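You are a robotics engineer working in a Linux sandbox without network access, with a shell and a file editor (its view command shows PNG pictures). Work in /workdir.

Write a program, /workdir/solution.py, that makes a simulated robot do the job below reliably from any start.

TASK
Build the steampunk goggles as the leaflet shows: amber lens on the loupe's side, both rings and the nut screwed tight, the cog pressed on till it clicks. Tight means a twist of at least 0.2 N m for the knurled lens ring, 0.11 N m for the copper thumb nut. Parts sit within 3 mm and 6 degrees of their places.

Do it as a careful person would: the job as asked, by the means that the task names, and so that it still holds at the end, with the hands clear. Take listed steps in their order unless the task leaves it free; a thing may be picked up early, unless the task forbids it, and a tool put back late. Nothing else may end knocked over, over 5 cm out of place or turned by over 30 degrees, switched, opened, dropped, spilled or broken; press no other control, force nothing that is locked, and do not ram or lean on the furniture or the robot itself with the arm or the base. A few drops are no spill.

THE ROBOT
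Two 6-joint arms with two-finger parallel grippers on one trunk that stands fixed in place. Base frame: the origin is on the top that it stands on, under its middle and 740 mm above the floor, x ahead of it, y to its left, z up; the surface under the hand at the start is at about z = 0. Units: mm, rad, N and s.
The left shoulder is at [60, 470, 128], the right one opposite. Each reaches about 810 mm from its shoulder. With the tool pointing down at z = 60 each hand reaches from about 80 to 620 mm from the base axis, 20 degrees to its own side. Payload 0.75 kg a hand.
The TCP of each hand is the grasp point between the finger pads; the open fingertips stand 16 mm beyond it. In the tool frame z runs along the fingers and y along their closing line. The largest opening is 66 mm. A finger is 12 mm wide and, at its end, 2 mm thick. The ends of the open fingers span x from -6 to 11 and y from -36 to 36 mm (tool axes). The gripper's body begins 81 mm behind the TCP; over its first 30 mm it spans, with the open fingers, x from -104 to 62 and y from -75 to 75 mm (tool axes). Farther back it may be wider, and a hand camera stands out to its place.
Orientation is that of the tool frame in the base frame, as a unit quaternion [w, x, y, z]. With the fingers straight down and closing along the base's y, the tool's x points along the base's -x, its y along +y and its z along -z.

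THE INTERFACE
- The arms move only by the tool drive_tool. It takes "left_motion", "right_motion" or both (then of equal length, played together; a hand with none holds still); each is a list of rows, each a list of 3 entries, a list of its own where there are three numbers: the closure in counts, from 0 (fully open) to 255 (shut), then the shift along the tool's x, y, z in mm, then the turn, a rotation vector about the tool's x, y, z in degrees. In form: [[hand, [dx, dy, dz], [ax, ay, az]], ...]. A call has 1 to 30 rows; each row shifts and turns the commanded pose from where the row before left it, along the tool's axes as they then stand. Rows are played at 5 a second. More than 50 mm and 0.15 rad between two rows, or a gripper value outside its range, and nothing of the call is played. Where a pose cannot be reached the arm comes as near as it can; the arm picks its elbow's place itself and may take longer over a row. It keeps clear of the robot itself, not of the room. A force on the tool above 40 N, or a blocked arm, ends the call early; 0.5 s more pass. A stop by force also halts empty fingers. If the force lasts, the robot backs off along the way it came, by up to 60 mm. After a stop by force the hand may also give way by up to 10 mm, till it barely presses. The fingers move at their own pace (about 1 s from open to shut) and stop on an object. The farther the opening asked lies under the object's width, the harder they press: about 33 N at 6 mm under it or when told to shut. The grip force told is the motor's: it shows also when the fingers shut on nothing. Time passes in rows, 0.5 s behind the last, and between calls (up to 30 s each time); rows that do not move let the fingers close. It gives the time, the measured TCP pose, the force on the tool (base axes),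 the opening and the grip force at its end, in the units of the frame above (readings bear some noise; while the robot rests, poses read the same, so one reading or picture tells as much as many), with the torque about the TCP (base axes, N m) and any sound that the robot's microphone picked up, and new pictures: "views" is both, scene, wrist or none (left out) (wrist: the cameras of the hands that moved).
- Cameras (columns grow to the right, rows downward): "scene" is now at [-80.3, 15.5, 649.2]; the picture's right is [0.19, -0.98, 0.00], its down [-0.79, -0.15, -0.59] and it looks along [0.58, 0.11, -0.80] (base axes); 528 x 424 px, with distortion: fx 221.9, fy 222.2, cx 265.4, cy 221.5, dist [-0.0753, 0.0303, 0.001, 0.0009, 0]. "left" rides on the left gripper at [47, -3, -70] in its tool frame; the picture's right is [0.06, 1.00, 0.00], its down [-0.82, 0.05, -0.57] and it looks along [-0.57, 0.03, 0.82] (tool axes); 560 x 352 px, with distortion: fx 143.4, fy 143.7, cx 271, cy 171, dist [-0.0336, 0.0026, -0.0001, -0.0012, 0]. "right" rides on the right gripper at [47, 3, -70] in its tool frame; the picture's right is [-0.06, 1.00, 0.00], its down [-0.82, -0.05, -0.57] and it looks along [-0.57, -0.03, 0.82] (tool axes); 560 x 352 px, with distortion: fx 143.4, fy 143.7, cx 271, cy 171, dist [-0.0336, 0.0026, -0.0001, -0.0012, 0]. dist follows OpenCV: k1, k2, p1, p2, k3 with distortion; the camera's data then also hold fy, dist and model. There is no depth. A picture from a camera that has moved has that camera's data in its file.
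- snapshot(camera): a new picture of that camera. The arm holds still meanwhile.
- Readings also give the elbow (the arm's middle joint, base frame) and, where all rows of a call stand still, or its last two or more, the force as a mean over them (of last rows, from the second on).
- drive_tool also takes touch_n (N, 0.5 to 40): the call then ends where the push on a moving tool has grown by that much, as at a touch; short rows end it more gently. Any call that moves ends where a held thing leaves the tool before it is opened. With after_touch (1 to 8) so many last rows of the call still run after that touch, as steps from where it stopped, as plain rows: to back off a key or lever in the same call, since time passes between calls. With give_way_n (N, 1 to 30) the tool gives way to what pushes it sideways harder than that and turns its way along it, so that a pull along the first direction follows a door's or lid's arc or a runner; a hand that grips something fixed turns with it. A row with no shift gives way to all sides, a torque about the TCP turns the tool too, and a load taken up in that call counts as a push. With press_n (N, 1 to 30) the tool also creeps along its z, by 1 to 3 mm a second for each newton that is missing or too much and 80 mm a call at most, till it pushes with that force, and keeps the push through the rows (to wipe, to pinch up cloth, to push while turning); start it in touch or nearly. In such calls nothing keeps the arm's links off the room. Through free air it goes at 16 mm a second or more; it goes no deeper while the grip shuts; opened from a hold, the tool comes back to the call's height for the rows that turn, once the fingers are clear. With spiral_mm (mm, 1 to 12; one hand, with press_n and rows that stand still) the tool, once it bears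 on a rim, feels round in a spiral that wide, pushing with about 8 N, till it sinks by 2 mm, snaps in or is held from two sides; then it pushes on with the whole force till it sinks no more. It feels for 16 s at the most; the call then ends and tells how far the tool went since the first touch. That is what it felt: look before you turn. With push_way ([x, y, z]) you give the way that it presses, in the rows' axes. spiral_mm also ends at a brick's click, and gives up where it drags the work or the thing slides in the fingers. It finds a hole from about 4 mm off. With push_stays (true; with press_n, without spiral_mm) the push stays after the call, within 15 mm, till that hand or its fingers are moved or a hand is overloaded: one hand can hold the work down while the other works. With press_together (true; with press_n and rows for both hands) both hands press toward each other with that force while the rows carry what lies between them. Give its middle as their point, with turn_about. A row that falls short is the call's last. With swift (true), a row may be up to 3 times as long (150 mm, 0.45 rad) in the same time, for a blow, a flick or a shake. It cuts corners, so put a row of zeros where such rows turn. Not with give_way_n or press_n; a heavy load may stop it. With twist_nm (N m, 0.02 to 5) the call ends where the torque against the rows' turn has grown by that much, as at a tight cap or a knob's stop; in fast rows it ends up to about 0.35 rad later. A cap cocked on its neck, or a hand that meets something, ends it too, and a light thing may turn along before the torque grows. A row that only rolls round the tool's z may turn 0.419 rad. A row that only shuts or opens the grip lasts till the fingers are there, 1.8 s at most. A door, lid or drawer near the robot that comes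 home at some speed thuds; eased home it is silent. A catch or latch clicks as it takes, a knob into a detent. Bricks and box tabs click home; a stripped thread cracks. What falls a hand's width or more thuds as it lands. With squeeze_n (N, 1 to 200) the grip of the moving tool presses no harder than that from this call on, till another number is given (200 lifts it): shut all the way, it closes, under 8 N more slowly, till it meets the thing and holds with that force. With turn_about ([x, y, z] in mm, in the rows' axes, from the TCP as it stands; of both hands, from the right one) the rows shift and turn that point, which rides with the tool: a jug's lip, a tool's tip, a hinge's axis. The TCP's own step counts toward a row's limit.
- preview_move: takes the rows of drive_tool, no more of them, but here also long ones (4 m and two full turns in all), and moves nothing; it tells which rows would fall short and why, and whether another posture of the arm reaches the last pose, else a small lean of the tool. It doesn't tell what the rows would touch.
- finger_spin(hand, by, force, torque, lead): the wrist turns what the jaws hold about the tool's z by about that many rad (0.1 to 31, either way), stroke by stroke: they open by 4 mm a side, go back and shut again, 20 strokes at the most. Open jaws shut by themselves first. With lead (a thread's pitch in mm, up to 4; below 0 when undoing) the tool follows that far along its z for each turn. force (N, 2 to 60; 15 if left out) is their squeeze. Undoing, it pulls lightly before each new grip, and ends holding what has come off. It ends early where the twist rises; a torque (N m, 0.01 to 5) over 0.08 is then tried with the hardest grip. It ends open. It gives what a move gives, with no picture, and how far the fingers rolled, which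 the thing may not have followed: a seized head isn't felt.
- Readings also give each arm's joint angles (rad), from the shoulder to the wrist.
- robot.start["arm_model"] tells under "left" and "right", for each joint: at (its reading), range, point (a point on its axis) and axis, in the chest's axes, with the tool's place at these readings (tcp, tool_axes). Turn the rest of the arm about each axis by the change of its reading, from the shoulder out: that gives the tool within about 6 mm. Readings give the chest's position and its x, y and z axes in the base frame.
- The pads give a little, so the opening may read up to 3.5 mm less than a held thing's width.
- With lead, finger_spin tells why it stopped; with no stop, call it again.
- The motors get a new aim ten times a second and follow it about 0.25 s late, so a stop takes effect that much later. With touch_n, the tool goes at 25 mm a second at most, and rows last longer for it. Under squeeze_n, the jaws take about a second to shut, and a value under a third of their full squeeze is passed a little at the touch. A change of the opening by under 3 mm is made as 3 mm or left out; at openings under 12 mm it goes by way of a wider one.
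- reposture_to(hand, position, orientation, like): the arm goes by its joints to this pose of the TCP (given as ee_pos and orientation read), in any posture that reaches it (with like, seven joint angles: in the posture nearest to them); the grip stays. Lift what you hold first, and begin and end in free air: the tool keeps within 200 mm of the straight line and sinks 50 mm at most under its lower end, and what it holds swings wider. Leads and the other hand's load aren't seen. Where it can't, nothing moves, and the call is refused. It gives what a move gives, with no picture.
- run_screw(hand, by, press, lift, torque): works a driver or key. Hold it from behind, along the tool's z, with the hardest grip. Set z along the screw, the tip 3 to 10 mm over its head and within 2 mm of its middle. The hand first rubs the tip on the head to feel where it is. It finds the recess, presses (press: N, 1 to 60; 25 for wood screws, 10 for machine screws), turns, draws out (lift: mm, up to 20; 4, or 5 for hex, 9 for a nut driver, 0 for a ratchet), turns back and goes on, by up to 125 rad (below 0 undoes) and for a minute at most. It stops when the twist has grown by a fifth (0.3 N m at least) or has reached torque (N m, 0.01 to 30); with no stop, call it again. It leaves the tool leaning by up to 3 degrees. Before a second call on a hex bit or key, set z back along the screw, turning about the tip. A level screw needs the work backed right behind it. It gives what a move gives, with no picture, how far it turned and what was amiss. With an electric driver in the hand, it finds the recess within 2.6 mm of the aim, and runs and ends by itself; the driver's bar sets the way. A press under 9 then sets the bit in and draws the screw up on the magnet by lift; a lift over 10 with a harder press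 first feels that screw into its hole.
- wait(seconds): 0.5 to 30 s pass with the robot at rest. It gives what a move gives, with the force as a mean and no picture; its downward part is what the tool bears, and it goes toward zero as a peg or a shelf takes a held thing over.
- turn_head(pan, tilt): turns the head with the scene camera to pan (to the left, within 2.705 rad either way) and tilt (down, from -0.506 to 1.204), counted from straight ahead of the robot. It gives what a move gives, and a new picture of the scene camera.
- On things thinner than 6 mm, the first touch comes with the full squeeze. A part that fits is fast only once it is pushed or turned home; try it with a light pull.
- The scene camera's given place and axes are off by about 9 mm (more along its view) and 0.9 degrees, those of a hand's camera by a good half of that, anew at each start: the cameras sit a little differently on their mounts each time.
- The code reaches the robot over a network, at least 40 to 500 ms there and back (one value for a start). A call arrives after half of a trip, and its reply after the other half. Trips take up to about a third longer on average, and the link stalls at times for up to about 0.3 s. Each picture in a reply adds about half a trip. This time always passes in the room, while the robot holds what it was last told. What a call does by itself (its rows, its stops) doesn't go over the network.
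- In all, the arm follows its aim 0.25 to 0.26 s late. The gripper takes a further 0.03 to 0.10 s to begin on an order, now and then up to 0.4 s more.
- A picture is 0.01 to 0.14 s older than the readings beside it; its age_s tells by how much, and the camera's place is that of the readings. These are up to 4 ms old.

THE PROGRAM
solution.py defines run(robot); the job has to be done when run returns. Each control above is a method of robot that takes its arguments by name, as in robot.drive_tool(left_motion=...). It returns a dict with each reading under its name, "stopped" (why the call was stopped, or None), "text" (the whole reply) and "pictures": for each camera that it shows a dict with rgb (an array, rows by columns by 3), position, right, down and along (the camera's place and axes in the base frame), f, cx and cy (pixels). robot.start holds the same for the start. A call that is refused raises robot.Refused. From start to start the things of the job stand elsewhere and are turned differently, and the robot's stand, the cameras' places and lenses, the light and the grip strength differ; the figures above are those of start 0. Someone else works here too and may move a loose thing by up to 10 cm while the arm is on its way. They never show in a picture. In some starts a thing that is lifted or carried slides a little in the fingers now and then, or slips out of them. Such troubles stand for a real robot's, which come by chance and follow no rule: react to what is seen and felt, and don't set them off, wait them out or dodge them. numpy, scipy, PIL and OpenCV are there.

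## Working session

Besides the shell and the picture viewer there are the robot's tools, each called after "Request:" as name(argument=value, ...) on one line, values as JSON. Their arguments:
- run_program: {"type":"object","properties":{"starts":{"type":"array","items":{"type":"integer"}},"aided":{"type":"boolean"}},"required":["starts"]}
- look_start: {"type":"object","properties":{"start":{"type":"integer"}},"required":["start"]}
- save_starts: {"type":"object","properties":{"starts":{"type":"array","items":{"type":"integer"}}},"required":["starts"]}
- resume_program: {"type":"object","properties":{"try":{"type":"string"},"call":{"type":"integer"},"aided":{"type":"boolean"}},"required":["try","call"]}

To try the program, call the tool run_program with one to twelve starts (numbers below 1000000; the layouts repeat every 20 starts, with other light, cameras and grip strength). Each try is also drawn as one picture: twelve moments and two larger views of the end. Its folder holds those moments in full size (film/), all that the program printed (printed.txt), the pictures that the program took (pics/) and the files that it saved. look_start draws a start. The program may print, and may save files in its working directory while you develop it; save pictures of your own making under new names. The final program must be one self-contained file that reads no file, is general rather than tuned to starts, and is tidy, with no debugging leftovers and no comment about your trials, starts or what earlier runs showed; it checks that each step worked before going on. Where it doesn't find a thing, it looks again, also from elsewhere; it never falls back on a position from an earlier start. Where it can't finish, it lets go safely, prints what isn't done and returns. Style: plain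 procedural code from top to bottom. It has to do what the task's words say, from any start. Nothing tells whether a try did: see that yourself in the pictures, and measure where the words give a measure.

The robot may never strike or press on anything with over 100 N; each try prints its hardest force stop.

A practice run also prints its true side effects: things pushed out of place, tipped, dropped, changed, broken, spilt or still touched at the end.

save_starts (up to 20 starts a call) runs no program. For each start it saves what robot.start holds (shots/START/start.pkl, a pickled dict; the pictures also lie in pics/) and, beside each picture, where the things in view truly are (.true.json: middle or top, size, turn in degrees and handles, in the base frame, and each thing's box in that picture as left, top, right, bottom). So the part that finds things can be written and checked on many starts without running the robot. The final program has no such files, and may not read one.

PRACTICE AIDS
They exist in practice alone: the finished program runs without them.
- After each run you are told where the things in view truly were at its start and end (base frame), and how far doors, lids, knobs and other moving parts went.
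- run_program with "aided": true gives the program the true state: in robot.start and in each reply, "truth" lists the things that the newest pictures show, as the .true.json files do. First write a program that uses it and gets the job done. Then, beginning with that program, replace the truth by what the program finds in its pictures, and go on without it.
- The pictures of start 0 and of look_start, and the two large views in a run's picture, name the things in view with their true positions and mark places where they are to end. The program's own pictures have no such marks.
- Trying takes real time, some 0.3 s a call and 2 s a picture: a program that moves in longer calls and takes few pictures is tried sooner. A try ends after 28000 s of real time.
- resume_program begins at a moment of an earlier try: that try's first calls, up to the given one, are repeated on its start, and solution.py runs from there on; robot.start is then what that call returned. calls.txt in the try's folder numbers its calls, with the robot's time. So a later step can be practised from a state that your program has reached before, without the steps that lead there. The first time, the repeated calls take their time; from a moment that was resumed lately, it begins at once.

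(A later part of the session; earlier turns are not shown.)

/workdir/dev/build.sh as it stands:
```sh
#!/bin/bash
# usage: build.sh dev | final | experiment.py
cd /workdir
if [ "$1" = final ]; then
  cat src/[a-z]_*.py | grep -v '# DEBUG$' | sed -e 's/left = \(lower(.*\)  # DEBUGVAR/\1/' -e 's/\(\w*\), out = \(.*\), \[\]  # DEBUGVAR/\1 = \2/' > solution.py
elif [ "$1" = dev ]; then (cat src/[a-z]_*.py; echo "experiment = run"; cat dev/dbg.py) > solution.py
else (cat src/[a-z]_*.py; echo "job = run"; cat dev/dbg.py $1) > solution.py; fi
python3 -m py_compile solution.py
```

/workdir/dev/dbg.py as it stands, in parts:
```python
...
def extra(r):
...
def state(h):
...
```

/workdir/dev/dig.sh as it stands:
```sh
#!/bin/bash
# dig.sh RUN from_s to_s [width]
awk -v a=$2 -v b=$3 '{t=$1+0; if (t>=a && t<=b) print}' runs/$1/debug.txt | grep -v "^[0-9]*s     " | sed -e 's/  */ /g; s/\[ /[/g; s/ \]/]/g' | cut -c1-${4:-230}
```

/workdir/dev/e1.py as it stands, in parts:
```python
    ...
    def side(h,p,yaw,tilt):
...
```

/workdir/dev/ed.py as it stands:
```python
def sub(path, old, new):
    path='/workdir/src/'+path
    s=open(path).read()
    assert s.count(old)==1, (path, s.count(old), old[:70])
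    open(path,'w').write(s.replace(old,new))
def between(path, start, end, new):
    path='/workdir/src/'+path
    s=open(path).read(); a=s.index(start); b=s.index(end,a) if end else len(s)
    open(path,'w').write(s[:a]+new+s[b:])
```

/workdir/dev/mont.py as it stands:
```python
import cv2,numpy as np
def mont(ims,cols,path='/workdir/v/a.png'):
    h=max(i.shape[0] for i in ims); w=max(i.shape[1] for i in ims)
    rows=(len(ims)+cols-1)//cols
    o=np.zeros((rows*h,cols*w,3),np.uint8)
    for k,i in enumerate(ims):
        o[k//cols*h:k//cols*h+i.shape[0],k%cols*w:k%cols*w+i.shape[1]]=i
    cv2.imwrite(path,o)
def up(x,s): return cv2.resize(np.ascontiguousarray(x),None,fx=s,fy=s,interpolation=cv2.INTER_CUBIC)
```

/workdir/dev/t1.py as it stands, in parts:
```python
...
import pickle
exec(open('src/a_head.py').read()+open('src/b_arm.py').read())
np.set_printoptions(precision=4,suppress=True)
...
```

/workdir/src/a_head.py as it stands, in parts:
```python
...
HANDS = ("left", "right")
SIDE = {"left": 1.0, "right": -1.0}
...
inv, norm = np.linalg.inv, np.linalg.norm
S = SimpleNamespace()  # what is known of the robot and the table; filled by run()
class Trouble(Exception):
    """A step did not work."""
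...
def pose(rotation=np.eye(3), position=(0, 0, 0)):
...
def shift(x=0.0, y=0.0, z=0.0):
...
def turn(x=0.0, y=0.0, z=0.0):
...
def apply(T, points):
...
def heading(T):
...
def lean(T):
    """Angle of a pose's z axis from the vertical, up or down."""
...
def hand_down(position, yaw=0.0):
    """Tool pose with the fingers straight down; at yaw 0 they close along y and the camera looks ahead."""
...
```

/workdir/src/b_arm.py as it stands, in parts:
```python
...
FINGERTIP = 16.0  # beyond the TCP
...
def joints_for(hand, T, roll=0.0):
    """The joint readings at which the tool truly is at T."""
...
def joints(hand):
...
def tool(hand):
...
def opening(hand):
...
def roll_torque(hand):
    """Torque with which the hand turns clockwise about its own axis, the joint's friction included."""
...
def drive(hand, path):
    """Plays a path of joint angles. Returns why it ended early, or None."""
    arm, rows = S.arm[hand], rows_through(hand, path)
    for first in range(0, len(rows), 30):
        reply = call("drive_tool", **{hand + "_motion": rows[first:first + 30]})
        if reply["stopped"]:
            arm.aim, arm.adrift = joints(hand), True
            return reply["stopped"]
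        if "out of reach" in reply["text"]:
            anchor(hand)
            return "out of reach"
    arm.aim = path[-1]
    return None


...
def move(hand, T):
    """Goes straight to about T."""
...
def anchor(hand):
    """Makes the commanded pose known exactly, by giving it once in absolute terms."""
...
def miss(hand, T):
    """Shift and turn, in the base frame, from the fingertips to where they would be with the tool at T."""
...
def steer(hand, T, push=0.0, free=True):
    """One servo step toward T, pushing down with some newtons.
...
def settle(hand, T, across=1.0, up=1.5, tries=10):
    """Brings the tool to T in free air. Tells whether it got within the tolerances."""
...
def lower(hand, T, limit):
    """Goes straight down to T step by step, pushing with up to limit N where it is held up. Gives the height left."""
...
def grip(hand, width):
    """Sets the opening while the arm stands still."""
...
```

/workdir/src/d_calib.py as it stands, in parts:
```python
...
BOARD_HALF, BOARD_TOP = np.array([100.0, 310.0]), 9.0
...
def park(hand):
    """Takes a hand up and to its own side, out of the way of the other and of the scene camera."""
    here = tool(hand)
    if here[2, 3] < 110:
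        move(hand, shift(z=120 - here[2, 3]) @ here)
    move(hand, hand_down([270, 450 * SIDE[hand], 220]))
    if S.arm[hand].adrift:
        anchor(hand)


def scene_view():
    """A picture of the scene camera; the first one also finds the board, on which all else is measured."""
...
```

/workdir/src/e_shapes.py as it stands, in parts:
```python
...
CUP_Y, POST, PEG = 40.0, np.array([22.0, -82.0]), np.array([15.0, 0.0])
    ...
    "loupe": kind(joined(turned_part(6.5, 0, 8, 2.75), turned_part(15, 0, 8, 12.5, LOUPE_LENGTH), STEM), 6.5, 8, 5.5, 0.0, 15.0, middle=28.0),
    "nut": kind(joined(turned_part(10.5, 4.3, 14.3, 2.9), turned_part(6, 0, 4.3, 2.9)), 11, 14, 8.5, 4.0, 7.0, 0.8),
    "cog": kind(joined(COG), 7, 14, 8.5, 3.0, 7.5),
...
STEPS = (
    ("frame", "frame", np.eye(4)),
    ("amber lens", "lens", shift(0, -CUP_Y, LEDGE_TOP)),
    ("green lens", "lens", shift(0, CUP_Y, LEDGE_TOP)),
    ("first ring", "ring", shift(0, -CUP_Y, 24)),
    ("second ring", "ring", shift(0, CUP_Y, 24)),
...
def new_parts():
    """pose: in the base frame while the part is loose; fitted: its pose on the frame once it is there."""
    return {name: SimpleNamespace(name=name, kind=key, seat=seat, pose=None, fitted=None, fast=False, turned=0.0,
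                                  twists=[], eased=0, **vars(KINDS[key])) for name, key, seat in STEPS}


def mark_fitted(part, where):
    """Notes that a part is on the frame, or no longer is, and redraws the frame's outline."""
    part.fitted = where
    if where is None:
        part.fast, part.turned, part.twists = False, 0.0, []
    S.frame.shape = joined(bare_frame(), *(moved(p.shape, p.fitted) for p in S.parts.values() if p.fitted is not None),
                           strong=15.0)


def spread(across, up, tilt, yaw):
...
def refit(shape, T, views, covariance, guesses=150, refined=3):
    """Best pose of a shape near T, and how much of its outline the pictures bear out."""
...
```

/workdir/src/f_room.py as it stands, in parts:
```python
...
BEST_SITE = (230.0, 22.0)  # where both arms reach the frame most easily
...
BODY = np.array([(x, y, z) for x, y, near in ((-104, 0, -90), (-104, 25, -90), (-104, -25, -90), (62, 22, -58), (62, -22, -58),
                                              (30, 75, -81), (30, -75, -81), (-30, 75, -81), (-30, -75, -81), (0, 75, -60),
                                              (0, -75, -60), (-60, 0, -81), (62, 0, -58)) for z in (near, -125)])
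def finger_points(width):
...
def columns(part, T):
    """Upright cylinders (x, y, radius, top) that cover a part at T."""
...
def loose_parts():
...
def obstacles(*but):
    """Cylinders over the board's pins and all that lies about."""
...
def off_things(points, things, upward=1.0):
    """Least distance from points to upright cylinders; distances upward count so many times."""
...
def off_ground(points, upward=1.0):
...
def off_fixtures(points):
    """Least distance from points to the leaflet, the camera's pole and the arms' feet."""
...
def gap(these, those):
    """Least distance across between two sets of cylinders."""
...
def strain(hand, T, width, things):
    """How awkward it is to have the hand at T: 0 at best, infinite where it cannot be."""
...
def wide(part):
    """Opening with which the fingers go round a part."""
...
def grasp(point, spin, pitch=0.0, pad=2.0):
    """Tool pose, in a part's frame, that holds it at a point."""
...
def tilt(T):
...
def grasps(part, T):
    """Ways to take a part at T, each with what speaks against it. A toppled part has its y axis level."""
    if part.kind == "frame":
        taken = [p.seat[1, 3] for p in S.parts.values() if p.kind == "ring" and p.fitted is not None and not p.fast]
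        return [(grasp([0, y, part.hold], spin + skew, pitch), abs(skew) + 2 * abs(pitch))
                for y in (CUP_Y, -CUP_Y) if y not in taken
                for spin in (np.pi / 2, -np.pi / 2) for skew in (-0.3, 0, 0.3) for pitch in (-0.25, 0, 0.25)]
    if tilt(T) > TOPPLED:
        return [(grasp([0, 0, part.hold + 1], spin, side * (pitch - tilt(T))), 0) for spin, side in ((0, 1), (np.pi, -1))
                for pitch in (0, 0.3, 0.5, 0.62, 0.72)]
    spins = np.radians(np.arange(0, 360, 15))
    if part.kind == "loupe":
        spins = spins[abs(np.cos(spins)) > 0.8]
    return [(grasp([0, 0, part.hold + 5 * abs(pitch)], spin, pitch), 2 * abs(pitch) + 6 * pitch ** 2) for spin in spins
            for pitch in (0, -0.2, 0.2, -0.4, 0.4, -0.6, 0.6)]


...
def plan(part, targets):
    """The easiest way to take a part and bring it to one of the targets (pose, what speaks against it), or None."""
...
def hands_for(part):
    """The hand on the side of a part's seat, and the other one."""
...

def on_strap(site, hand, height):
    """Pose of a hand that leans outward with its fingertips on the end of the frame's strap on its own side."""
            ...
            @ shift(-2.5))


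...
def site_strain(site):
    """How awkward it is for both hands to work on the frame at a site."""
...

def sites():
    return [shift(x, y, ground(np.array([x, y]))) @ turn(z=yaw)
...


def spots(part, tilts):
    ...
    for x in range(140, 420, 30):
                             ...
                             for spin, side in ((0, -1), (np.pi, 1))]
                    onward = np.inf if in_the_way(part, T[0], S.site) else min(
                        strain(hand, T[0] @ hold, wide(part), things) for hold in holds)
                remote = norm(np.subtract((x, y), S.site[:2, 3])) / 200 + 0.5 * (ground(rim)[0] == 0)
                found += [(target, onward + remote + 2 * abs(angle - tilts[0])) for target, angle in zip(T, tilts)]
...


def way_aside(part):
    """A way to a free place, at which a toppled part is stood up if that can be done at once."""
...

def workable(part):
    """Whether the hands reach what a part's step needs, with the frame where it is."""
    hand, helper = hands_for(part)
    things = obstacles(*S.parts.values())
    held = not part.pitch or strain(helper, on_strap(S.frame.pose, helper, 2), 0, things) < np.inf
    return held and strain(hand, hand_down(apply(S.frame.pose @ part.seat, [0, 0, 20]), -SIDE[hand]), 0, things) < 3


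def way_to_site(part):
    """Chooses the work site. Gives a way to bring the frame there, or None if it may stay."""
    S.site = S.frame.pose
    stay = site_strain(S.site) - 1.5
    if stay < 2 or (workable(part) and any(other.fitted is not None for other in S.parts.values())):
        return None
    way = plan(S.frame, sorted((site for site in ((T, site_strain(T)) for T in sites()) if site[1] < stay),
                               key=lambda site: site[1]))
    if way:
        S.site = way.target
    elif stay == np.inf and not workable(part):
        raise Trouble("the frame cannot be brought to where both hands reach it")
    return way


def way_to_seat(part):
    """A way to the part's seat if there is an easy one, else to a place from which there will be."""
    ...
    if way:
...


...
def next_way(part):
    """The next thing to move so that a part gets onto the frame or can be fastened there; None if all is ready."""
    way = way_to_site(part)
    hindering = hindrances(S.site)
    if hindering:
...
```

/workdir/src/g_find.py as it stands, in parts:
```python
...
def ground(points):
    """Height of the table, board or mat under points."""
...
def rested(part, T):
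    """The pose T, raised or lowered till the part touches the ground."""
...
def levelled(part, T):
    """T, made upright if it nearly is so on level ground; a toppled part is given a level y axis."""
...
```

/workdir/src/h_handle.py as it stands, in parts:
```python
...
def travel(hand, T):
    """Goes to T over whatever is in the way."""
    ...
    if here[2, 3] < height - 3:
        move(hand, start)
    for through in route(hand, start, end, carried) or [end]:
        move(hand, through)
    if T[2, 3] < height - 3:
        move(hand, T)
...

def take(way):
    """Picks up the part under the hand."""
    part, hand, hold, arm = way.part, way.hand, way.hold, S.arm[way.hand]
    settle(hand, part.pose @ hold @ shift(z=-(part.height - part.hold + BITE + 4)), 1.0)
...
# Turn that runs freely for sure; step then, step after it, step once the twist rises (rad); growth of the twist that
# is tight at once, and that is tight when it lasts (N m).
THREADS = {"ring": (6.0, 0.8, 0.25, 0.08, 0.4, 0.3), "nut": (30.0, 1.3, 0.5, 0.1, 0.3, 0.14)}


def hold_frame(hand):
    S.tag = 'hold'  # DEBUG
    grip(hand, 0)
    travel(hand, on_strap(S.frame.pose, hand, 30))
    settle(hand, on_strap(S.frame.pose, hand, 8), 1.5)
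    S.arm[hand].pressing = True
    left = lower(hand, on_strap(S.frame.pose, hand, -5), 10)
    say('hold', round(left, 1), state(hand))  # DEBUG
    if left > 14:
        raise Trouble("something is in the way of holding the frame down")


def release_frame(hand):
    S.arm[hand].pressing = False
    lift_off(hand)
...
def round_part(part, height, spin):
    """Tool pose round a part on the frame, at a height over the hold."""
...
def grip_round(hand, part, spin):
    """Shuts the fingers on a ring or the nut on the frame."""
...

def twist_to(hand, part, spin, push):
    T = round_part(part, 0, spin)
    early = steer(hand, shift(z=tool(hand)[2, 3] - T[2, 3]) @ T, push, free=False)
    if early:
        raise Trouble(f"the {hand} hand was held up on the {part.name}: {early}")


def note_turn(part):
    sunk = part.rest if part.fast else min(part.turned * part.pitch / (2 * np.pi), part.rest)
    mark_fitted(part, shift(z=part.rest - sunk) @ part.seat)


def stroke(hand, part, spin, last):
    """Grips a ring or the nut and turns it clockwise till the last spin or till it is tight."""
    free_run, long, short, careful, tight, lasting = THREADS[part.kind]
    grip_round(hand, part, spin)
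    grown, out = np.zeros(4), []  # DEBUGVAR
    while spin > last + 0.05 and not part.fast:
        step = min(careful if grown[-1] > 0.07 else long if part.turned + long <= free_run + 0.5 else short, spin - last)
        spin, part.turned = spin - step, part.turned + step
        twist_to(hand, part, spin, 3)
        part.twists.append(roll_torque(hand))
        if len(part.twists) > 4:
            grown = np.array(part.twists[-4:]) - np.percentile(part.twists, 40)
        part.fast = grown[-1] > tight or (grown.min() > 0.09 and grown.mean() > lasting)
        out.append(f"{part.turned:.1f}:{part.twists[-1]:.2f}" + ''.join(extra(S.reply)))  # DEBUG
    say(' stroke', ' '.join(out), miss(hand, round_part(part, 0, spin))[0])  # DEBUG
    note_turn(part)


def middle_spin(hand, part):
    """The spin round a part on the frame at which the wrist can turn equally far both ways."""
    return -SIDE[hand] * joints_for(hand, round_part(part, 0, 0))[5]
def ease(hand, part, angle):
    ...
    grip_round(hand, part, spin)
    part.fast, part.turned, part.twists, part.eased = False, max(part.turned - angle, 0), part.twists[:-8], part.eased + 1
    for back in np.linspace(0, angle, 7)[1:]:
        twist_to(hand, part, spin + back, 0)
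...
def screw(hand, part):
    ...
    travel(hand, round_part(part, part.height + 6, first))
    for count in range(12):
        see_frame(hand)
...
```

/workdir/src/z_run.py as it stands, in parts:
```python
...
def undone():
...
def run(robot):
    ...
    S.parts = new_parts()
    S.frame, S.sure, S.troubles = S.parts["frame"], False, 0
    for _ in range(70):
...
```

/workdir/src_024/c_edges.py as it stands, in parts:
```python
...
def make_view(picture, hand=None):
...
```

View /workdir/v/a.png

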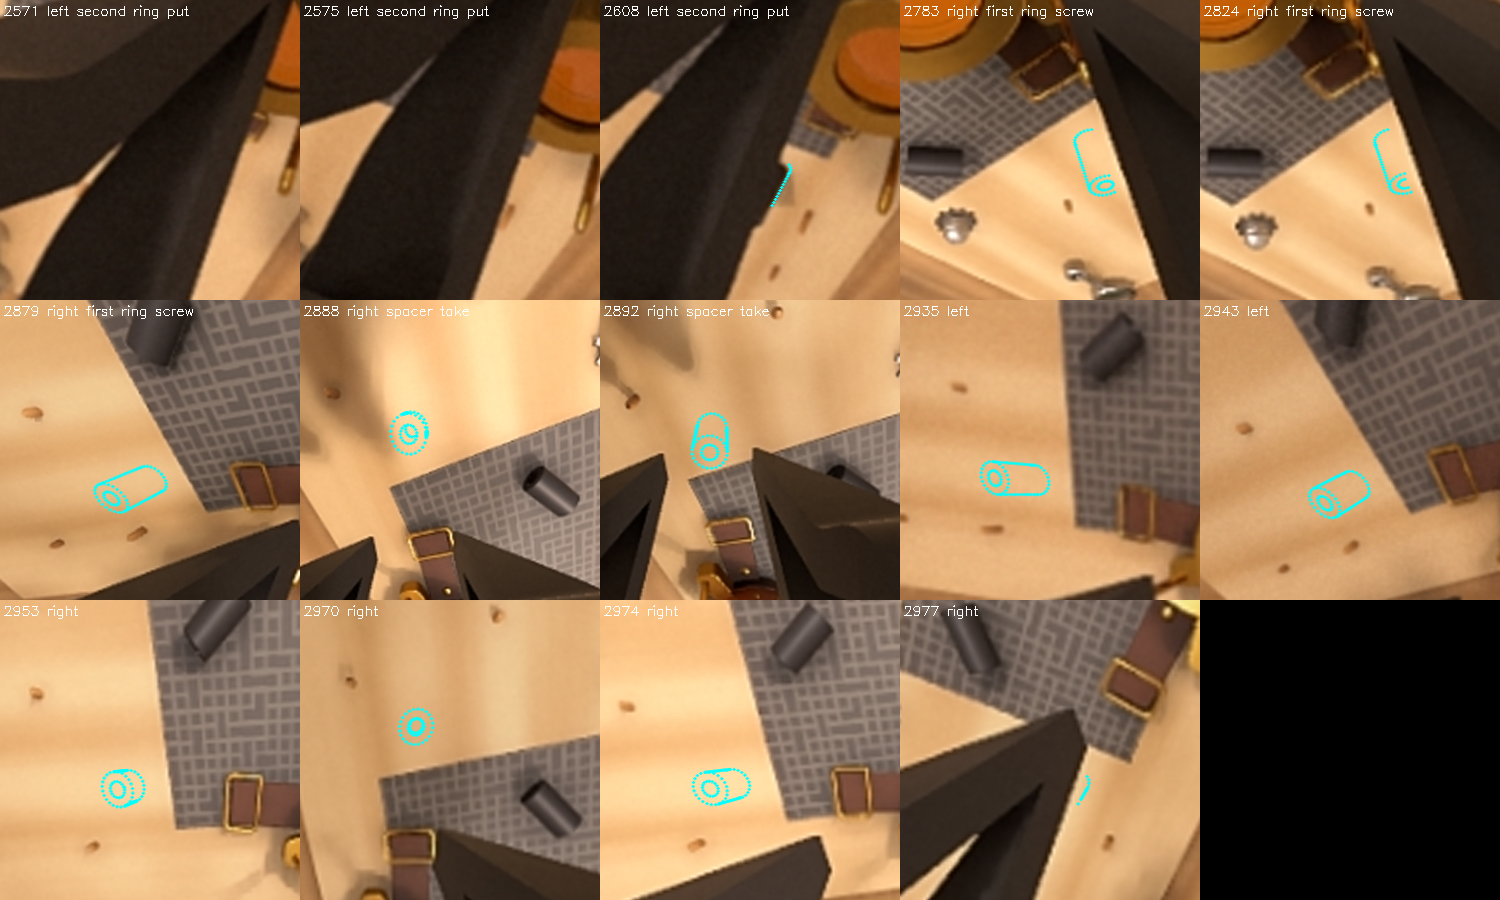

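```bash
cd /workdir && dev/dig.sh 026_start229 840 962 200 | head -30; cat > /tmp/a.py <<'EOF'
import sys; sys.path.insert(0,'/workdir/dev')
from load import *
def say(*a): pass
d=pickle.load(open('/workdir/runs/026_start229/log.pkl','rb'))
for k,v in d['state'].items(): setattr(S,k,v)
print('board',S.board[:3,3],np.degrees(heading(S.board)),'leaflet',S.leaflet[:3,3])
log=[e for e in d['log'] if e['reply']['clock']<=917 and e['hand']]
for h in HANDS: S.arm[h].calibration=[e for e in log if e['hand']==h][-1]['calibration']
e=log[-1]; S.reply=e['reply']; v=make_view(e['picture'],e['hand'])
S.parts=new_parts(); S.frame=S.parts['frame']
for name,_,seat in STEPS[1:7]: mark_fitted(S.parts[name],seat)
T=shift(228,-4,9)
T,q=max((refit(S.frame.shape,T@turn(z=y),[v],spread(5,0.8,0.005,0.06),600,5) for y in (-0.25,-.12,0,.12,0.25)),key=lambda r:r[1]); print(T[:3,3],np.degrees(heading(T)),q)
S.frame.pose=shift(*T[:2,3],9)@turn(z=heading(T))
things=obstacles(*S.parts.values())
for h in HANDS:
    P=on_strap(S.frame.pose,h,2); print(h,joints_for(h,P),strain(h,P,0,things),off_fixtures(apply(P,BODY)),off_ground(apply(P,BODY)),off_ground(apply(P,finger_points(0)),3))
P=hand_down(apply(S.frame.pose @ S.parts['nut'].seat, [0, 0, 20]), 1); print(joints_for('right',P),strain('right',P,0,things))
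print(site_strain(S.frame.pose),workable(S.parts['nut']))
EOF
python3 /tmp/a.py
```

```text
840s frame 0.6 [0.35 -0.65 1.6 -0.1 0.54 -0.35] 0.6
840s seated spacer [-0.02 0.46 -0.36 1.19 0.32 0.] 0.58
840s PLAN loupe right 0.6 seat 0.01
852s loupe seen [0.07 -0.06 0.92 -0.51 -0.18 -0.17] 0.67
864s gripped [0.99 -0.33 0.6] F[0.8 1.8 4.] M[-0.14 0.03 -0.01] w12.6 g24.2 []
865s held loupe [-0.17 -0.06 -0.17 0.01 -0.09 0.53] 0.76/0 0.54/8 0.39/14 0.40/1
871s held loupe [-0.48 -0.03 -0.13 0.01 0.16 0.93] 0.71/1 0.39/12 0.40/8 0.36/3
871s frame 0.6 [0.37 -0.33 0.94 -0.02 0.19 -0.29] 0.51
877s held loupe [-0.39 -0.09 -0.13 -0.02 0.1 0.88] 0.61/1 0.30/3 0.31/9 0.31/4
877s frame 0.6 [-0.39 0.16 1.29 -0.1 0.27 0.12] 0.53
881s hover [0.41 0.27 0.54]
910s lowered -0.3 [-0.37 -0.11 0.31] F[0.7 -0.3 9.] M[-0.11 0.15 0.07] w12.4 g24.7 []
916s frame 0.6 [0.58 -0.85 1.48 -0.44 0.32 -0.76] 0.54
916s seated loupe [-0.57 -0.19 0.04 0.25 3.76 -3.42] 0.69
916s PLAN frame right 5.0 [228. 60. 9.] 0.0
923s frame seen [-0.45 -0.01 0.08 0.29 0.94 0.] 0.47
933s gripped [-0.12 0. -0.14] F[1.5 2.6 4.7] M[-0.09 0.1 0.18] w53.6 g24.1 []
934s held frame [-0.7 0.1 -0.93 0.51 3.69 -0.08] 0.39/8 0.27/3 0.24/3 0.20/1
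940s held frame [0.09 0.26 -0.43 1.05 6.62 -0.08] 0.33/7 0.28/4 0.21/3 0.22/1
955s set down 0.8 F[-2.8 -6.8 5.2] M[0.08 0. 0.21] w53.4 g23.2 []
961s frame 0.6 [0.02 -1.27 2.01 -0.28 0.55 0.11] 0.44
961s frame 2 [0.05 -1.49 2.18 -0.45 0.57 0.22] 0.46
961s frame 5 [0.05 -1.49 2.17 -0.45 0.56 0.22] 0.46
961s PLAN nut right 0.1 seat 0.01
board [170.09  -5.45   0.  ] 0.7922860160305933 leaflet [457.04 -55.67   0.  ]
[229.16  -3.8   10.54] -11.583855830367746 0.5373468143778735
left [ 0.89  0.26  2.13  1.    0.56 -0.21] inf 0.6108135204284153 20.113388259525284 10.461101956979702
right [ 1.09  0.02  2.5   1.5   0.14 -0.19] inf 106.9526426958544 20.113388259525284 10.461101956979702
[ 1.15  0.24  1.78 -0.04  1.1   0.16] 0.0025871644053052805
inf False
```

```bash
cd /workdir && cp -r src src_026 && cat > /tmp/e.py <<'EOF'
import sys; sys.path.insert(0,'/workdir/dev')
from ed import *
sub('b_arm.py','''            arm.aim, arm.adrift = joints(hand), True
            return reply["stopped"]''','''            for each in HANDS:
                S.arm[each].aim, S.arm[each].adrift = joints(each), True
            return reply["stopped"]''')
sub('d_calib.py','''    if S.arm[hand].adrift:
        anchor(hand)


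def scene_view''','''    anchor(hand)


def scene_view''')
sub('h_handle.py','''        move(hand, start)
    for through''','''        move(hand, start)
    if arm.adrift:
        anchor(hand)
    for through''')
# ---- screwing
sub('h_handle.py','''# is tight at once, and that is tight when it lasts (N m).
THREADS = {"ring": (6.0, 0.8, 0.25, 0.08, 0.4, 0.3), "nut": (30.0, 1.3, 0.5, 0.1, 0.3, 0.14)}''',
'''# is tight at once, and that is tight when it comes again and again (N m).
THREADS = {"ring": (6.0, 0.8, 0.25, 0.08, 0.4, 0.25), "nut": (33.0, 1.3, 0.3, 0.1, 0.3, 0.105)}''')
between('h_handle.py','def hold_frame','def release_frame','''def hold_frame(hand):
    S.tag = 'hold'  # DEBUG
    T = on_strap(S.frame.pose, hand)[1]
    grip(hand, 0)
    travel(hand, shift(z=30) @ T)
    settle(hand, shift(z=8) @ T, 1.5)
    S.arm[hand].pressing = True
    left = lower(hand, shift(z=-5) @ T, 10)
    say('hold', round(left, 1), joints(hand), state(hand))  # DEBUG
    if left > 14:
        raise Trouble("something is in the way of holding the frame down")


''')
between('h_handle.py','def twist_to','def note_turn','''def twist_to(hand, part, spin, push):
    """Turns the gripped ring or nut, bearing down on it as long as the fingers have not slid down its side."""
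    T = round_part(part, 0, spin)
    sunk = T[2, 3] - tool(hand)[2, 3]
    early = steer(hand, shift(z=-sunk) @ T, push * (sunk < 1 + part.pitch), free=False)
    if early:
        raise Trouble(f"the {hand} hand was held up on the {part.name}: {early}")


def growth(part):
    """How far each twist that was measured on a ring or the nut lies above that of its free run."""
    twists = np.array(part.twists)
    return twists - np.percentile(twists, 40) if len(twists) > 4 else np.zeros(len(twists))


''')
between('h_handle.py','def stroke','def middle_spin','''def stroke(hand, part, spin, last):
    """Grips a ring or the nut and turns it clockwise till the last spin, till it is tight or till the fingers roll off."""
    free_run, long, short, careful, tight, lasting = THREADS[part.kind]
    grip_round(hand, part, spin)
    width, rolled, out = opening(hand), False, []  # DEBUGVAR
    while spin > last + 0.05 and not part.fast and not rolled:
        step = careful if (growth(part)[-2:] > 0.075).any() else long if part.turned + long <= free_run + 0.5 else short
        step = min(step, spin - last)
        spin, part.turned = spin - step, part.turned + step
        twist_to(hand, part, spin, 3)
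        part.twists.append(roll_torque(hand))
        rolled = opening(hand) < width - 1.2 or norm(miss(hand, round_part(part, 0, spin))[0][:2]) > 4
        part.slips += rolled and part.turned > free_run and growth(part)[-4:].max() > 0.075
        part.fast = growth(part)[-1] > tight or (growth(part)[-8:] > lasting).sum() >= 4 or part.slips >= 3
        out.append(f"{part.turned:.1f}:{part.twists[-1]:.2f}" + ''.join(extra(S.reply)))  # DEBUG
    say(' stroke', ' '.join(out), miss(hand, round_part(part, 0, spin))[0], 'ROLLED' if rolled else '', opening(hand))  # DEBUG
    note_turn(part)


''')
sub('h_handle.py','''    part.fast, part.turned, part.twists, part.eased = False, max(part.turned - angle, 0), part.twists[:-8], part.eased + 1
''','''    part.fast, part.turned, part.slips, part.eased = False, max(part.turned - angle, 0), 0, part.eased + 1
    part.twists = [value for value, grown in zip(part.twists, growth(part)) if grown < 0.06]
''')
sub('h_handle.py','for count in range(12):','for count in range(16):')
sub('e_shapes.py','twists=[], eased=0,','twists=[], slips=0, eased=0,')
sub('e_shapes.py','part.fast, part.turned, part.twists = False, 0.0, []','part.fast, part.turned, part.twists, part.slips = False, 0.0, [], 0')
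sub('e_shapes.py','11, 14, 8.5, 4.0, 7.0, 0.8)','11, 14, 9.5, 4.0, 7.0, 0.8)')
# ---- site
between('f_room.py','def on_strap','def sites','''def on_strap(site, hand):
    """The easiest pose, and its strain, in which a hand leans outward with its fingertips on its end of the strap."""
    pins, ways = obstacles(*S.parts.values()), []
    for skew in (0, -0.3, 0.3, -0.55, 0.55):
        T = (site @ shift(0, SIDE[hand] * 110, 3) @ turn(z=skew) @ turn(x=-SIDE[hand] * 0.65) @ hand_down([0, 0, FINGERTIP])
             @ shift(-2.5))
        ways.append((strain(hand, shift(z=2) @ T, 0, pins) + abs(skew), T))
    return min(ways, key=lambda way: way[0])


def workplace(site):
    """The room that the frame and the hands that hold it down need at a site."""
    holds = [on_strap(site, hand) for hand in HANDS]
    return SimpleNamespace(pose=site, footprint=columns(S.frame, site), strain=sum(cost for cost, _ in holds),
                           hands=np.vstack([apply(T, np.vstack([BODY, finger_points(0)])) for _, T in holds]))


def in_the_way(part, T, place):
    own = columns(part, T)
    if gap(own, place.footprint) < max(7, 20 - part.radius):
        return True
    return part.kind not in ("lens", "ring") and off_things(place.hands, own + [0, 0, 8, 8]) < 4


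def hindrances(place):
    return [part for part in loose_parts() if part is not S.frame and in_the_way(part, part.pose, place)]


def site_strain(site, margin):
    """How awkward it is for both hands to work on the frame at a site."""
    pins, footprint = obstacles(*S.parts.values()), columns(S.frame, site)
    if gap(footprint, pins) < margin or (abs(apply(inv(S.board), footprint[:, :3])[:, :2]) > BOARD_HALF - 9 - margin).any():
        return np.inf
    place = workplace(site)
    total = place.strain + 2.0 * len(hindrances(place)) + 0.4 * np.ptp(ground(apply(site, [[20, 0, 0], [-20, 0, 0]])))
    for hand, point in (("left", (0, CUP_Y)), ("left", (0, -CUP_Y)), ("right", (0, -CUP_Y)), ("right", POST), ("right", PEG)):
        total += strain(hand, hand_down(apply(site, [*point, 50]), -SIDE[hand]), 0, pins)
    return total + (norm(site[:2, 3] - BEST_SITE) / 55) ** 2


''')
sub('f_room.py','in_the_way(part, T[0], S.site)','in_the_way(part, T[0], S.place)')
sub('f_room.py','S.site[:2, 3])) / 200','S.place.pose[:2, 3])) / 200')
between('f_room.py','def workable','def way_to_seat','''def workable(part):
    """Whether the frame lies flat where the hands reach what a part's step needs."""
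    (hand, helper), things = hands_for(part), obstacles(*S.parts.values())
    flat = np.ptp(ground(columns(S.frame, S.frame.pose))) < 2
    held = not part.pitch or on_strap(S.frame.pose, helper)[0] < np.inf
    return flat and held and strain(hand, hand_down(apply(S.frame.pose @ part.seat, [0, 0, 20]), -SIDE[hand]), 0, things) < 3


def way_to_site(part):
    """Chooses the work site. Gives a way to bring the frame there, or None if it may stay."""
    S.place = workplace(S.frame.pose)
    stay = site_strain(S.frame.pose, 0) - 1.5
    if stay < 2 or (S.begun and workable(part)):
        return None
    way = plan(S.frame, sorted((site for site in ((T, site_strain(T, 7)) for T in sites()) if site[1] < stay),
                               key=lambda site: site[1]))
    if way:
        S.place = workplace(way.target)
    elif stay == np.inf and not workable(part):
        raise Trouble("the frame cannot be brought to where both hands reach it")
    return way


''')
sub('f_room.py','hindrances(S.site)','hindrances(S.place)')
sub('h_handle.py','''    take(way)
    if way.seat is None:''','''    take(way)
    S.begun |= part is S.frame or way.seat is not None
    if way.seat is None:''')
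sub('z_run.py','S.frame, S.sure, S.troubles = S.parts["frame"], False, 0','S.frame, S.sure, S.begun, S.troubles = S.parts["frame"], False, False, 0')
EOF
python3 /tmp/e.py && grep -n "S.site" src/*.py dev/p15.py; cat dev/p15.py; cat dev/build.sh | grep sed
```

```text
exec(open('/workdir/dev/load.py').read())
import sys
def hy(T): return round(np.degrees(heading(-T)))
for n in map(int,sys.argv[1:]):
    S.parts=new_parts(); S.frame=S.parts['frame']
    S.board,S.leaflet,P,S.arm=pickle.load(open(f'cache/found{n}.pkl','rb'))
    for k,p in S.parts.items(): p.pose=levelled(p,P[k]) if tilt(P[k])>.9 else P[k]
    out=[]; t0=time.time()
    try:
      for name,_,_ in STEPS[1:]:
        p=S.parts[name]
        for k in range(8):
            w=next_way(p); q=w.part
            if w.hold is None:
                out.append(f'DRAG {q.name} {w.hand} {w.cost:.1f} {w.start[:3,3]} {w.target[:3,3]} {lean(w.start):.1f}'); q.pose=rested(q,shift(*(w.target-w.start)[:3,3]*.6)@shift(*q.pose[:3,3])@turn(z=heading(q.pose))); continue
            out.append(f"{q.name[:3]}.{w.hand[0]}{w.cost:.1f}"+(f"p{lean(w.target@w.hold):.1f}" if lean(w.target@w.hold)>.05 else '')+('' if w.seat is not None else f"->({w.target[0,3]:.0f},{w.target[1,3]:.0f},{np.degrees(heading(w.target)):.0f},t{tilt(w.target):.1f})"))
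            if w.seat is not None: mark_fitted(q,w.seat); break
            q.pose=w.target if tilt(w.target)>.9 or tilt(w.target)<.01 else rested(q,shift(*w.target[:3,3]))
    except Trouble as e: out.append('!!'+str(e))
    print(n,' '.join(out),round(time.time()-t0),flush=True)
  cat src/[a-z]_*.py | grep -v '# DEBUG$' | sed -e 's/left = \(lower(.*\)  # DEBUGVAR/\1/' -e 's/\(\w*\), out = \(.*\), \[\]  # DEBUGVAR/\1 = \2/' > solution.py
```

```bash
cd /workdir && cat > /tmp/e.py <<'EOF'
import sys; sys.path.insert(0,'/workdir/dev')
from ed import *
sub('f_room.py','hindering = hindrances(S.place)','hindering = hindrances(S.place) if way or part.fitted is not None else []')
EOF
python3 /tmp/e.py
cat > dev/p15.py <<'EOF'
exec(open('/workdir/dev/load.py').read())
import sys
for n in map(int,sys.argv[1:]):
    S.parts=new_parts(); S.frame=S.parts['frame']; S.begun=False
    S.board,S.leaflet,P,S.arm=pickle.load(open(f'/workdir/cache/found{n}.pkl','rb'))
    for k,p in S.parts.items(): p.pose=levelled(p,P[k]) if tilt(P[k])>.9 else P[k]
    out=[]; t0=time.time()
    try:
      for _ in range(40):
            if not undone(): break
            action,p=undone()[0]
            w=next_way(p)
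            if w is None:
                p.fast=True
                if action=='screw': out.append(f"[{on_strap(S.frame.pose,hands_for(p)[1])[0]:.1f}]")
                continue
            q=w.part
            if w.hold is None:
                out.append(f'DRAG {q.name} {w.hand} {w.cost:.1f}'); q.pose=rested(q,shift(*(w.target-w.start)[:3,3]*.6)@shift(*q.pose[:3,3])@turn(z=heading(q.pose))); continue
            out.append(f"{q.name[:3]}.{w.hand[0]}{w.cost:.1f}"+(f"p{lean(w.target@w.hold):.1f}" if lean(w.target@w.hold)>.05 else '')+('' if w.seat is not None else f"->({w.target[0,3]:.0f},{w.target[1,3]:.0f},{np.degrees(heading(w.target)):.0f},t{tilt(w.target):.1f})"))
            S.begun|= q is S.frame or w.seat is not None
            if w.seat is not None: mark_fitted(q,w.seat); continue
            q.pose=w.target if tilt(w.target)>.9 or tilt(w.target)<.01 else rested(q,shift(*w.target[:3,3]))
    except Trouble as e: out.append('!!'+str(e))
    print(n,' '.join(out),round(time.time()-t0),flush=True)
EOF
cd dev; (OMP_NUM_THREADS=1 python3 p15.py 100 101 102 103 104 105 106 107 108 109 > /tmp/p1.txt 2>&1 &); OMP_NUM_THREADS=1 python3 p15.py 110 111 112 113 114 115 116 117 118 119 > /tmp/p2.txt 2>&1; sleep 15; cat /tmp/p1.txt /tmp/p2.txt
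```

```text
100 fra.l4.6->(228,60,0,t0.0) amb.l3.8p0.4 gre.r2.9p0.2 fir.l0.1 sec.l1.2p0.2 [1.8] [1.9] spa.r3.2->(281,9,-45,t1.6) spa.r4.8p0.6->(290,37,90,t0.2) spa.l0.3 lou.r2.8p0.2 nut.r0.1 [1.9] cog.r0.7 4
101 fra.r4.5->(254,12,14,t0.0) amb.l1.0 gre.l1.0 fir.l1.6p0.2 sec.l0.5 [1.7] [2.2] spa.l1.7p0.2 lou.r0.6 nut.r4.3p0.6->(349,-81,45,t0.2) nut.r0.0 [2.2] cog.r0.9 3
102 amb.l1.0 gre.r1.2 fir.l0.2 sec.l0.1 [1.9] [2.0] spa.r0.1 lou.r0.8 nut.r0.1 [2.0] cog.r1.0 1
103 fra.l5.6->(293,28,-14,t0.0) amb.l1.0 gre.l1.9 fir.l0.3 sec.l0.5 [2.1] [1.7] spa.r0.1 lou.r1.9p0.2 nut.r0.1 [1.7] cog.r1.0 2
104 fra.r4.8->(267,-4,-14,t0.0) amb.l1.1 gre.l1.2 fir.l0.2 sec.l0.1 [2.1] [1.7] spa.r0.1 lou.r3.3p0.4 nut.r0.1 [1.7] cog.r0.5 1
105 amb.l1.0 gre.l0.9 fir.l0.2 sec.l3.2p0.4 [1.9] [2.0] spa.r1.7p0.2 lou.r0.6 nut.r0.0 [2.0] cog.l1.6p0.2 1
106 fra.r4.7->(267,28,-14,t0.0) amb.l1.0 gre.l0.9 fir.l0.8 sec.l0.7 [2.2] [1.7] spa.r0.1 lou.r0.9 nut.r0.1 [1.7] cog.r1.2 1
107 fra.r5.0->(241,28,0,t0.0) amb.l4.0p0.4 gre.l0.9 fir.l0.8 sec.l0.4 [1.8] [2.0] spa.l0.3 lou.r0.6 nut.r0.1 [2.0] cog.r0.9 2
108 fra.l4.6->(241,28,0,t0.0) amb.l1.7 gre.r1.4 fir.l1.4p0.2 sec.l0.1 [1.9] [1.9] spa.r0.1 DRAG loupe right 15.4 lou.r1.4 nut.r0.1 [1.9] cog.r0.6 2
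109 fra.r5.7->(215,-4,-14,t0.0) amb.l2.8p0.2 gre.l0.9 fir.l0.7 sec.l3.6p0.4 [2.3] [1.7] spa.r0.1 lou.r0.6 nut.r0.0 [1.7] cog.r1.8p0.2 1
110 fra.l4.3->(241,28,-14,t0.0) amb.l1.0 gre.r1.9 fir.l0.8 sec.l1.3p0.2 [2.1] [1.8] spa.r0.2 lou.r0.4 nut.r0.1 [1.8] cog.r0.8 2
111 fra.r4.7->(241,12,0,t0.0) amb.l1.0 gre.l0.9 fir.l0.2 sec.l0.6 [1.9] [1.9] spa.r0.1 lou.r0.3 nut.r1.0 [1.9] cog.r0.5 2
112 fra.l4.9->(215,12,14,t0.0) amb.l2.6p0.2 gre.l1.2 fir.l1.7p0.2 sec.l0.6 [1.9] [2.5] spa.r0.1 lou.r1.1 nut.r0.0 [2.5] cog.r2.1p0.2 1
113 gre.l1.0->(230,200,0,t0.0) fra.r5.2->(215,28,-14,t0.0) amb.l1.0 gre.l0.9 fir.l0.6 sec.l5.7p0.6 [2.3] [1.8] spa.r0.1 lou.r1.1 nut.r0.2 [1.8] cog.r3.6p0.4 1
114 fra.r5.5->(293,12,0,t0.0) amb.l1.2 gre.r1.9 fir.l0.4 sec.l1.7p0.2 [1.8] [1.8] spa.l2.0p0.2 lou.r0.6 nut.r0.1 [1.8] cog.r0.6 2
115 fra.l4.5->(228,28,0,t0.0) amb.l1.0 gre.l0.9 fir.l1.8p0.2 sec.l0.5 [1.9] [1.9] spa.r0.1 lou.r4.0p0.4 nut.r0.0 [1.9] cog.r0.7 1
116 fra.r4.6->(228,28,0,t0.0) amb.l1.0 gre.l2.0 fir.l0.2 sec.l0.1 [1.9] [2.0] spa.r0.3 lou.r0.6 DRAG nut right 28.0 nut.r0.1 [2.0] cog.r4.1p0.4->(290,-80,45,t0.0) cog.r0.8 3
117 fra.r5.6->(241,-20,14,t0.0) amb.l1.2 gre.l1.1 fir.l0.9 sec.l0.1 [1.8] [2.2] spa.r0.2 lou.r0.6 nut.r0.0 [2.2] cog.r0.5 2
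118 fra.r4.6->(241,28,0,t0.0) amb.l1.0 gre.l1.8 fir.l0.7 sec.l0.1 [1.8] [2.0] spa.r0.1 lou.r0.8 nut.r0.2 [2.0] cog.r0.7 1
119 fra.l4.7->(254,12,0,t0.0) amb.l1.1 gre.l1.8 fir.l0.6 sec.l3.7p0.4 [2.0] [1.9] spa.r0.1 lou.r6.3p0.6 nut.r0.9 [1.9] cog.r0.5 2
```

```bash
cd /workdir/dev && cat > /tmp/a.py <<'EOF'
exec(open('/workdir/dev/load.py').read())
S.parts=new_parts(); S.frame=S.parts['frame']; S.begun=False
S.board,S.leaflet,P,S.arm=pickle.load(open(f'/workdir/cache/found116.pkl','rb'))
for k,p in S.parts.items(): p.pose=levelled(p,P[k]) if tilt(P[k])>.9 else P[k]
nut=S.parts['nut']; print(nut.pose, np.degrees(tilt(nut.pose)), S.board[:3,3], apply(inv(S.board),nut.pose[:3,3]), S.parts['cog'].pose[:3,3])
for n in ('amber lens','green lens','first ring','second ring','spacer','loupe'): mark_fitted(S.parts[n],S.parts[n].seat)
S.frame.pose=shift(228,28,9); S.place=workplace(S.frame.pose)
for hold in (8.5,9.5):
    nut.hold=hold
    things=obstacles(nut)
    print(hold,[round(strain('right',nut.pose@h,wide(nut),things),1) for h,c in grasps(nut,nut.pose)])
    w=way_aside(nut); print(w and (w.cost,w.target[:3,3],tilt(w.target)))
EOF
python3 /tmp/a.py
```

```text
[[   0.     -1.     -0.    294.35]
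 [  -0.06   -0.      1.   -351.41]
 [  -1.      0.     -0.06   12.07]
 [   0.      0.      0.      1.  ]] 93.53606346964987 [219.26 -26.96   0.  ] [  75.62 -324.32   12.07] [ 110.31 -242.23    2.85]
8.5 [inf, inf, np.float64(2.7), np.float64(2.6), inf, inf, inf, inf, inf, inf]
(np.float64(6.650137429336471), array([ 171.53, -200.  ,   10.31]), np.float64(0.2199999999999999))
9.5 [inf, inf, inf, inf, inf, inf, inf, inf, inf, inf]
None
```

```bash
cd /workdir && cat > /tmp/e.py <<'EOF'
import sys; sys.path.insert(0,'/workdir/dev')
from ed import *
sub('f_room.py','''        return [(grasp([0, 0, part.hold + 1], spin, side * (pitch - tilt(T))), 0) for spin, side in ((0, 1), (np.pi, -1))
                for pitch in (0, 0.3, 0.5, 0.62, 0.72)]''','''        return [(grasp([0, 0, part.hold + along], spin, side * (pitch - tilt(T))), 0.3 * abs(along))
                for spin, side in ((0, 1), (np.pi, -1)) for pitch in (0, 0.3, 0.5, 0.62, 0.72) for along in (-1, 0, 1)]''')
EOF
python3 /tmp/e.py; cd dev; OMP_NUM_THREADS=1 python3 p15.py 100 101 116; cd ..; dev/build.sh dev
```

```text
100 fra.l4.6->(228,60,0,t0.0) amb.l3.8p0.4 gre.r2.9p0.2 fir.l0.1 sec.l1.2p0.2 [1.8] [1.9] spa.r3.2->(281,9,-45,t1.6) spa.r4.8p0.6->(290,37,90,t0.2) spa.l0.3 lou.r2.8p0.2 nut.r0.1 [1.9] cog.r0.7 7
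101 fra.r4.5->(254,12,14,t0.0) amb.l1.0 gre.l1.0 fir.l1.6p0.2 sec.l0.5 [1.7] [2.2] spa.l1.7p0.2 lou.r0.6 nut.r4.4p0.6->(350,-2,90,t0.2) nut.r0.2 [2.2] cog.r0.9 6
116 fra.r4.6->(228,28,0,t0.0) amb.l1.0 gre.l2.0 fir.l0.2 sec.l0.1 [1.9] [2.0] spa.r0.3 lou.r0.6 nut.r6.7p0.8->(172,-200,180,t0.2) nut.r0.0 [2.0] cog.r4.1p0.4->(290,-80,45,t0.0) cog.r0.8 3
```

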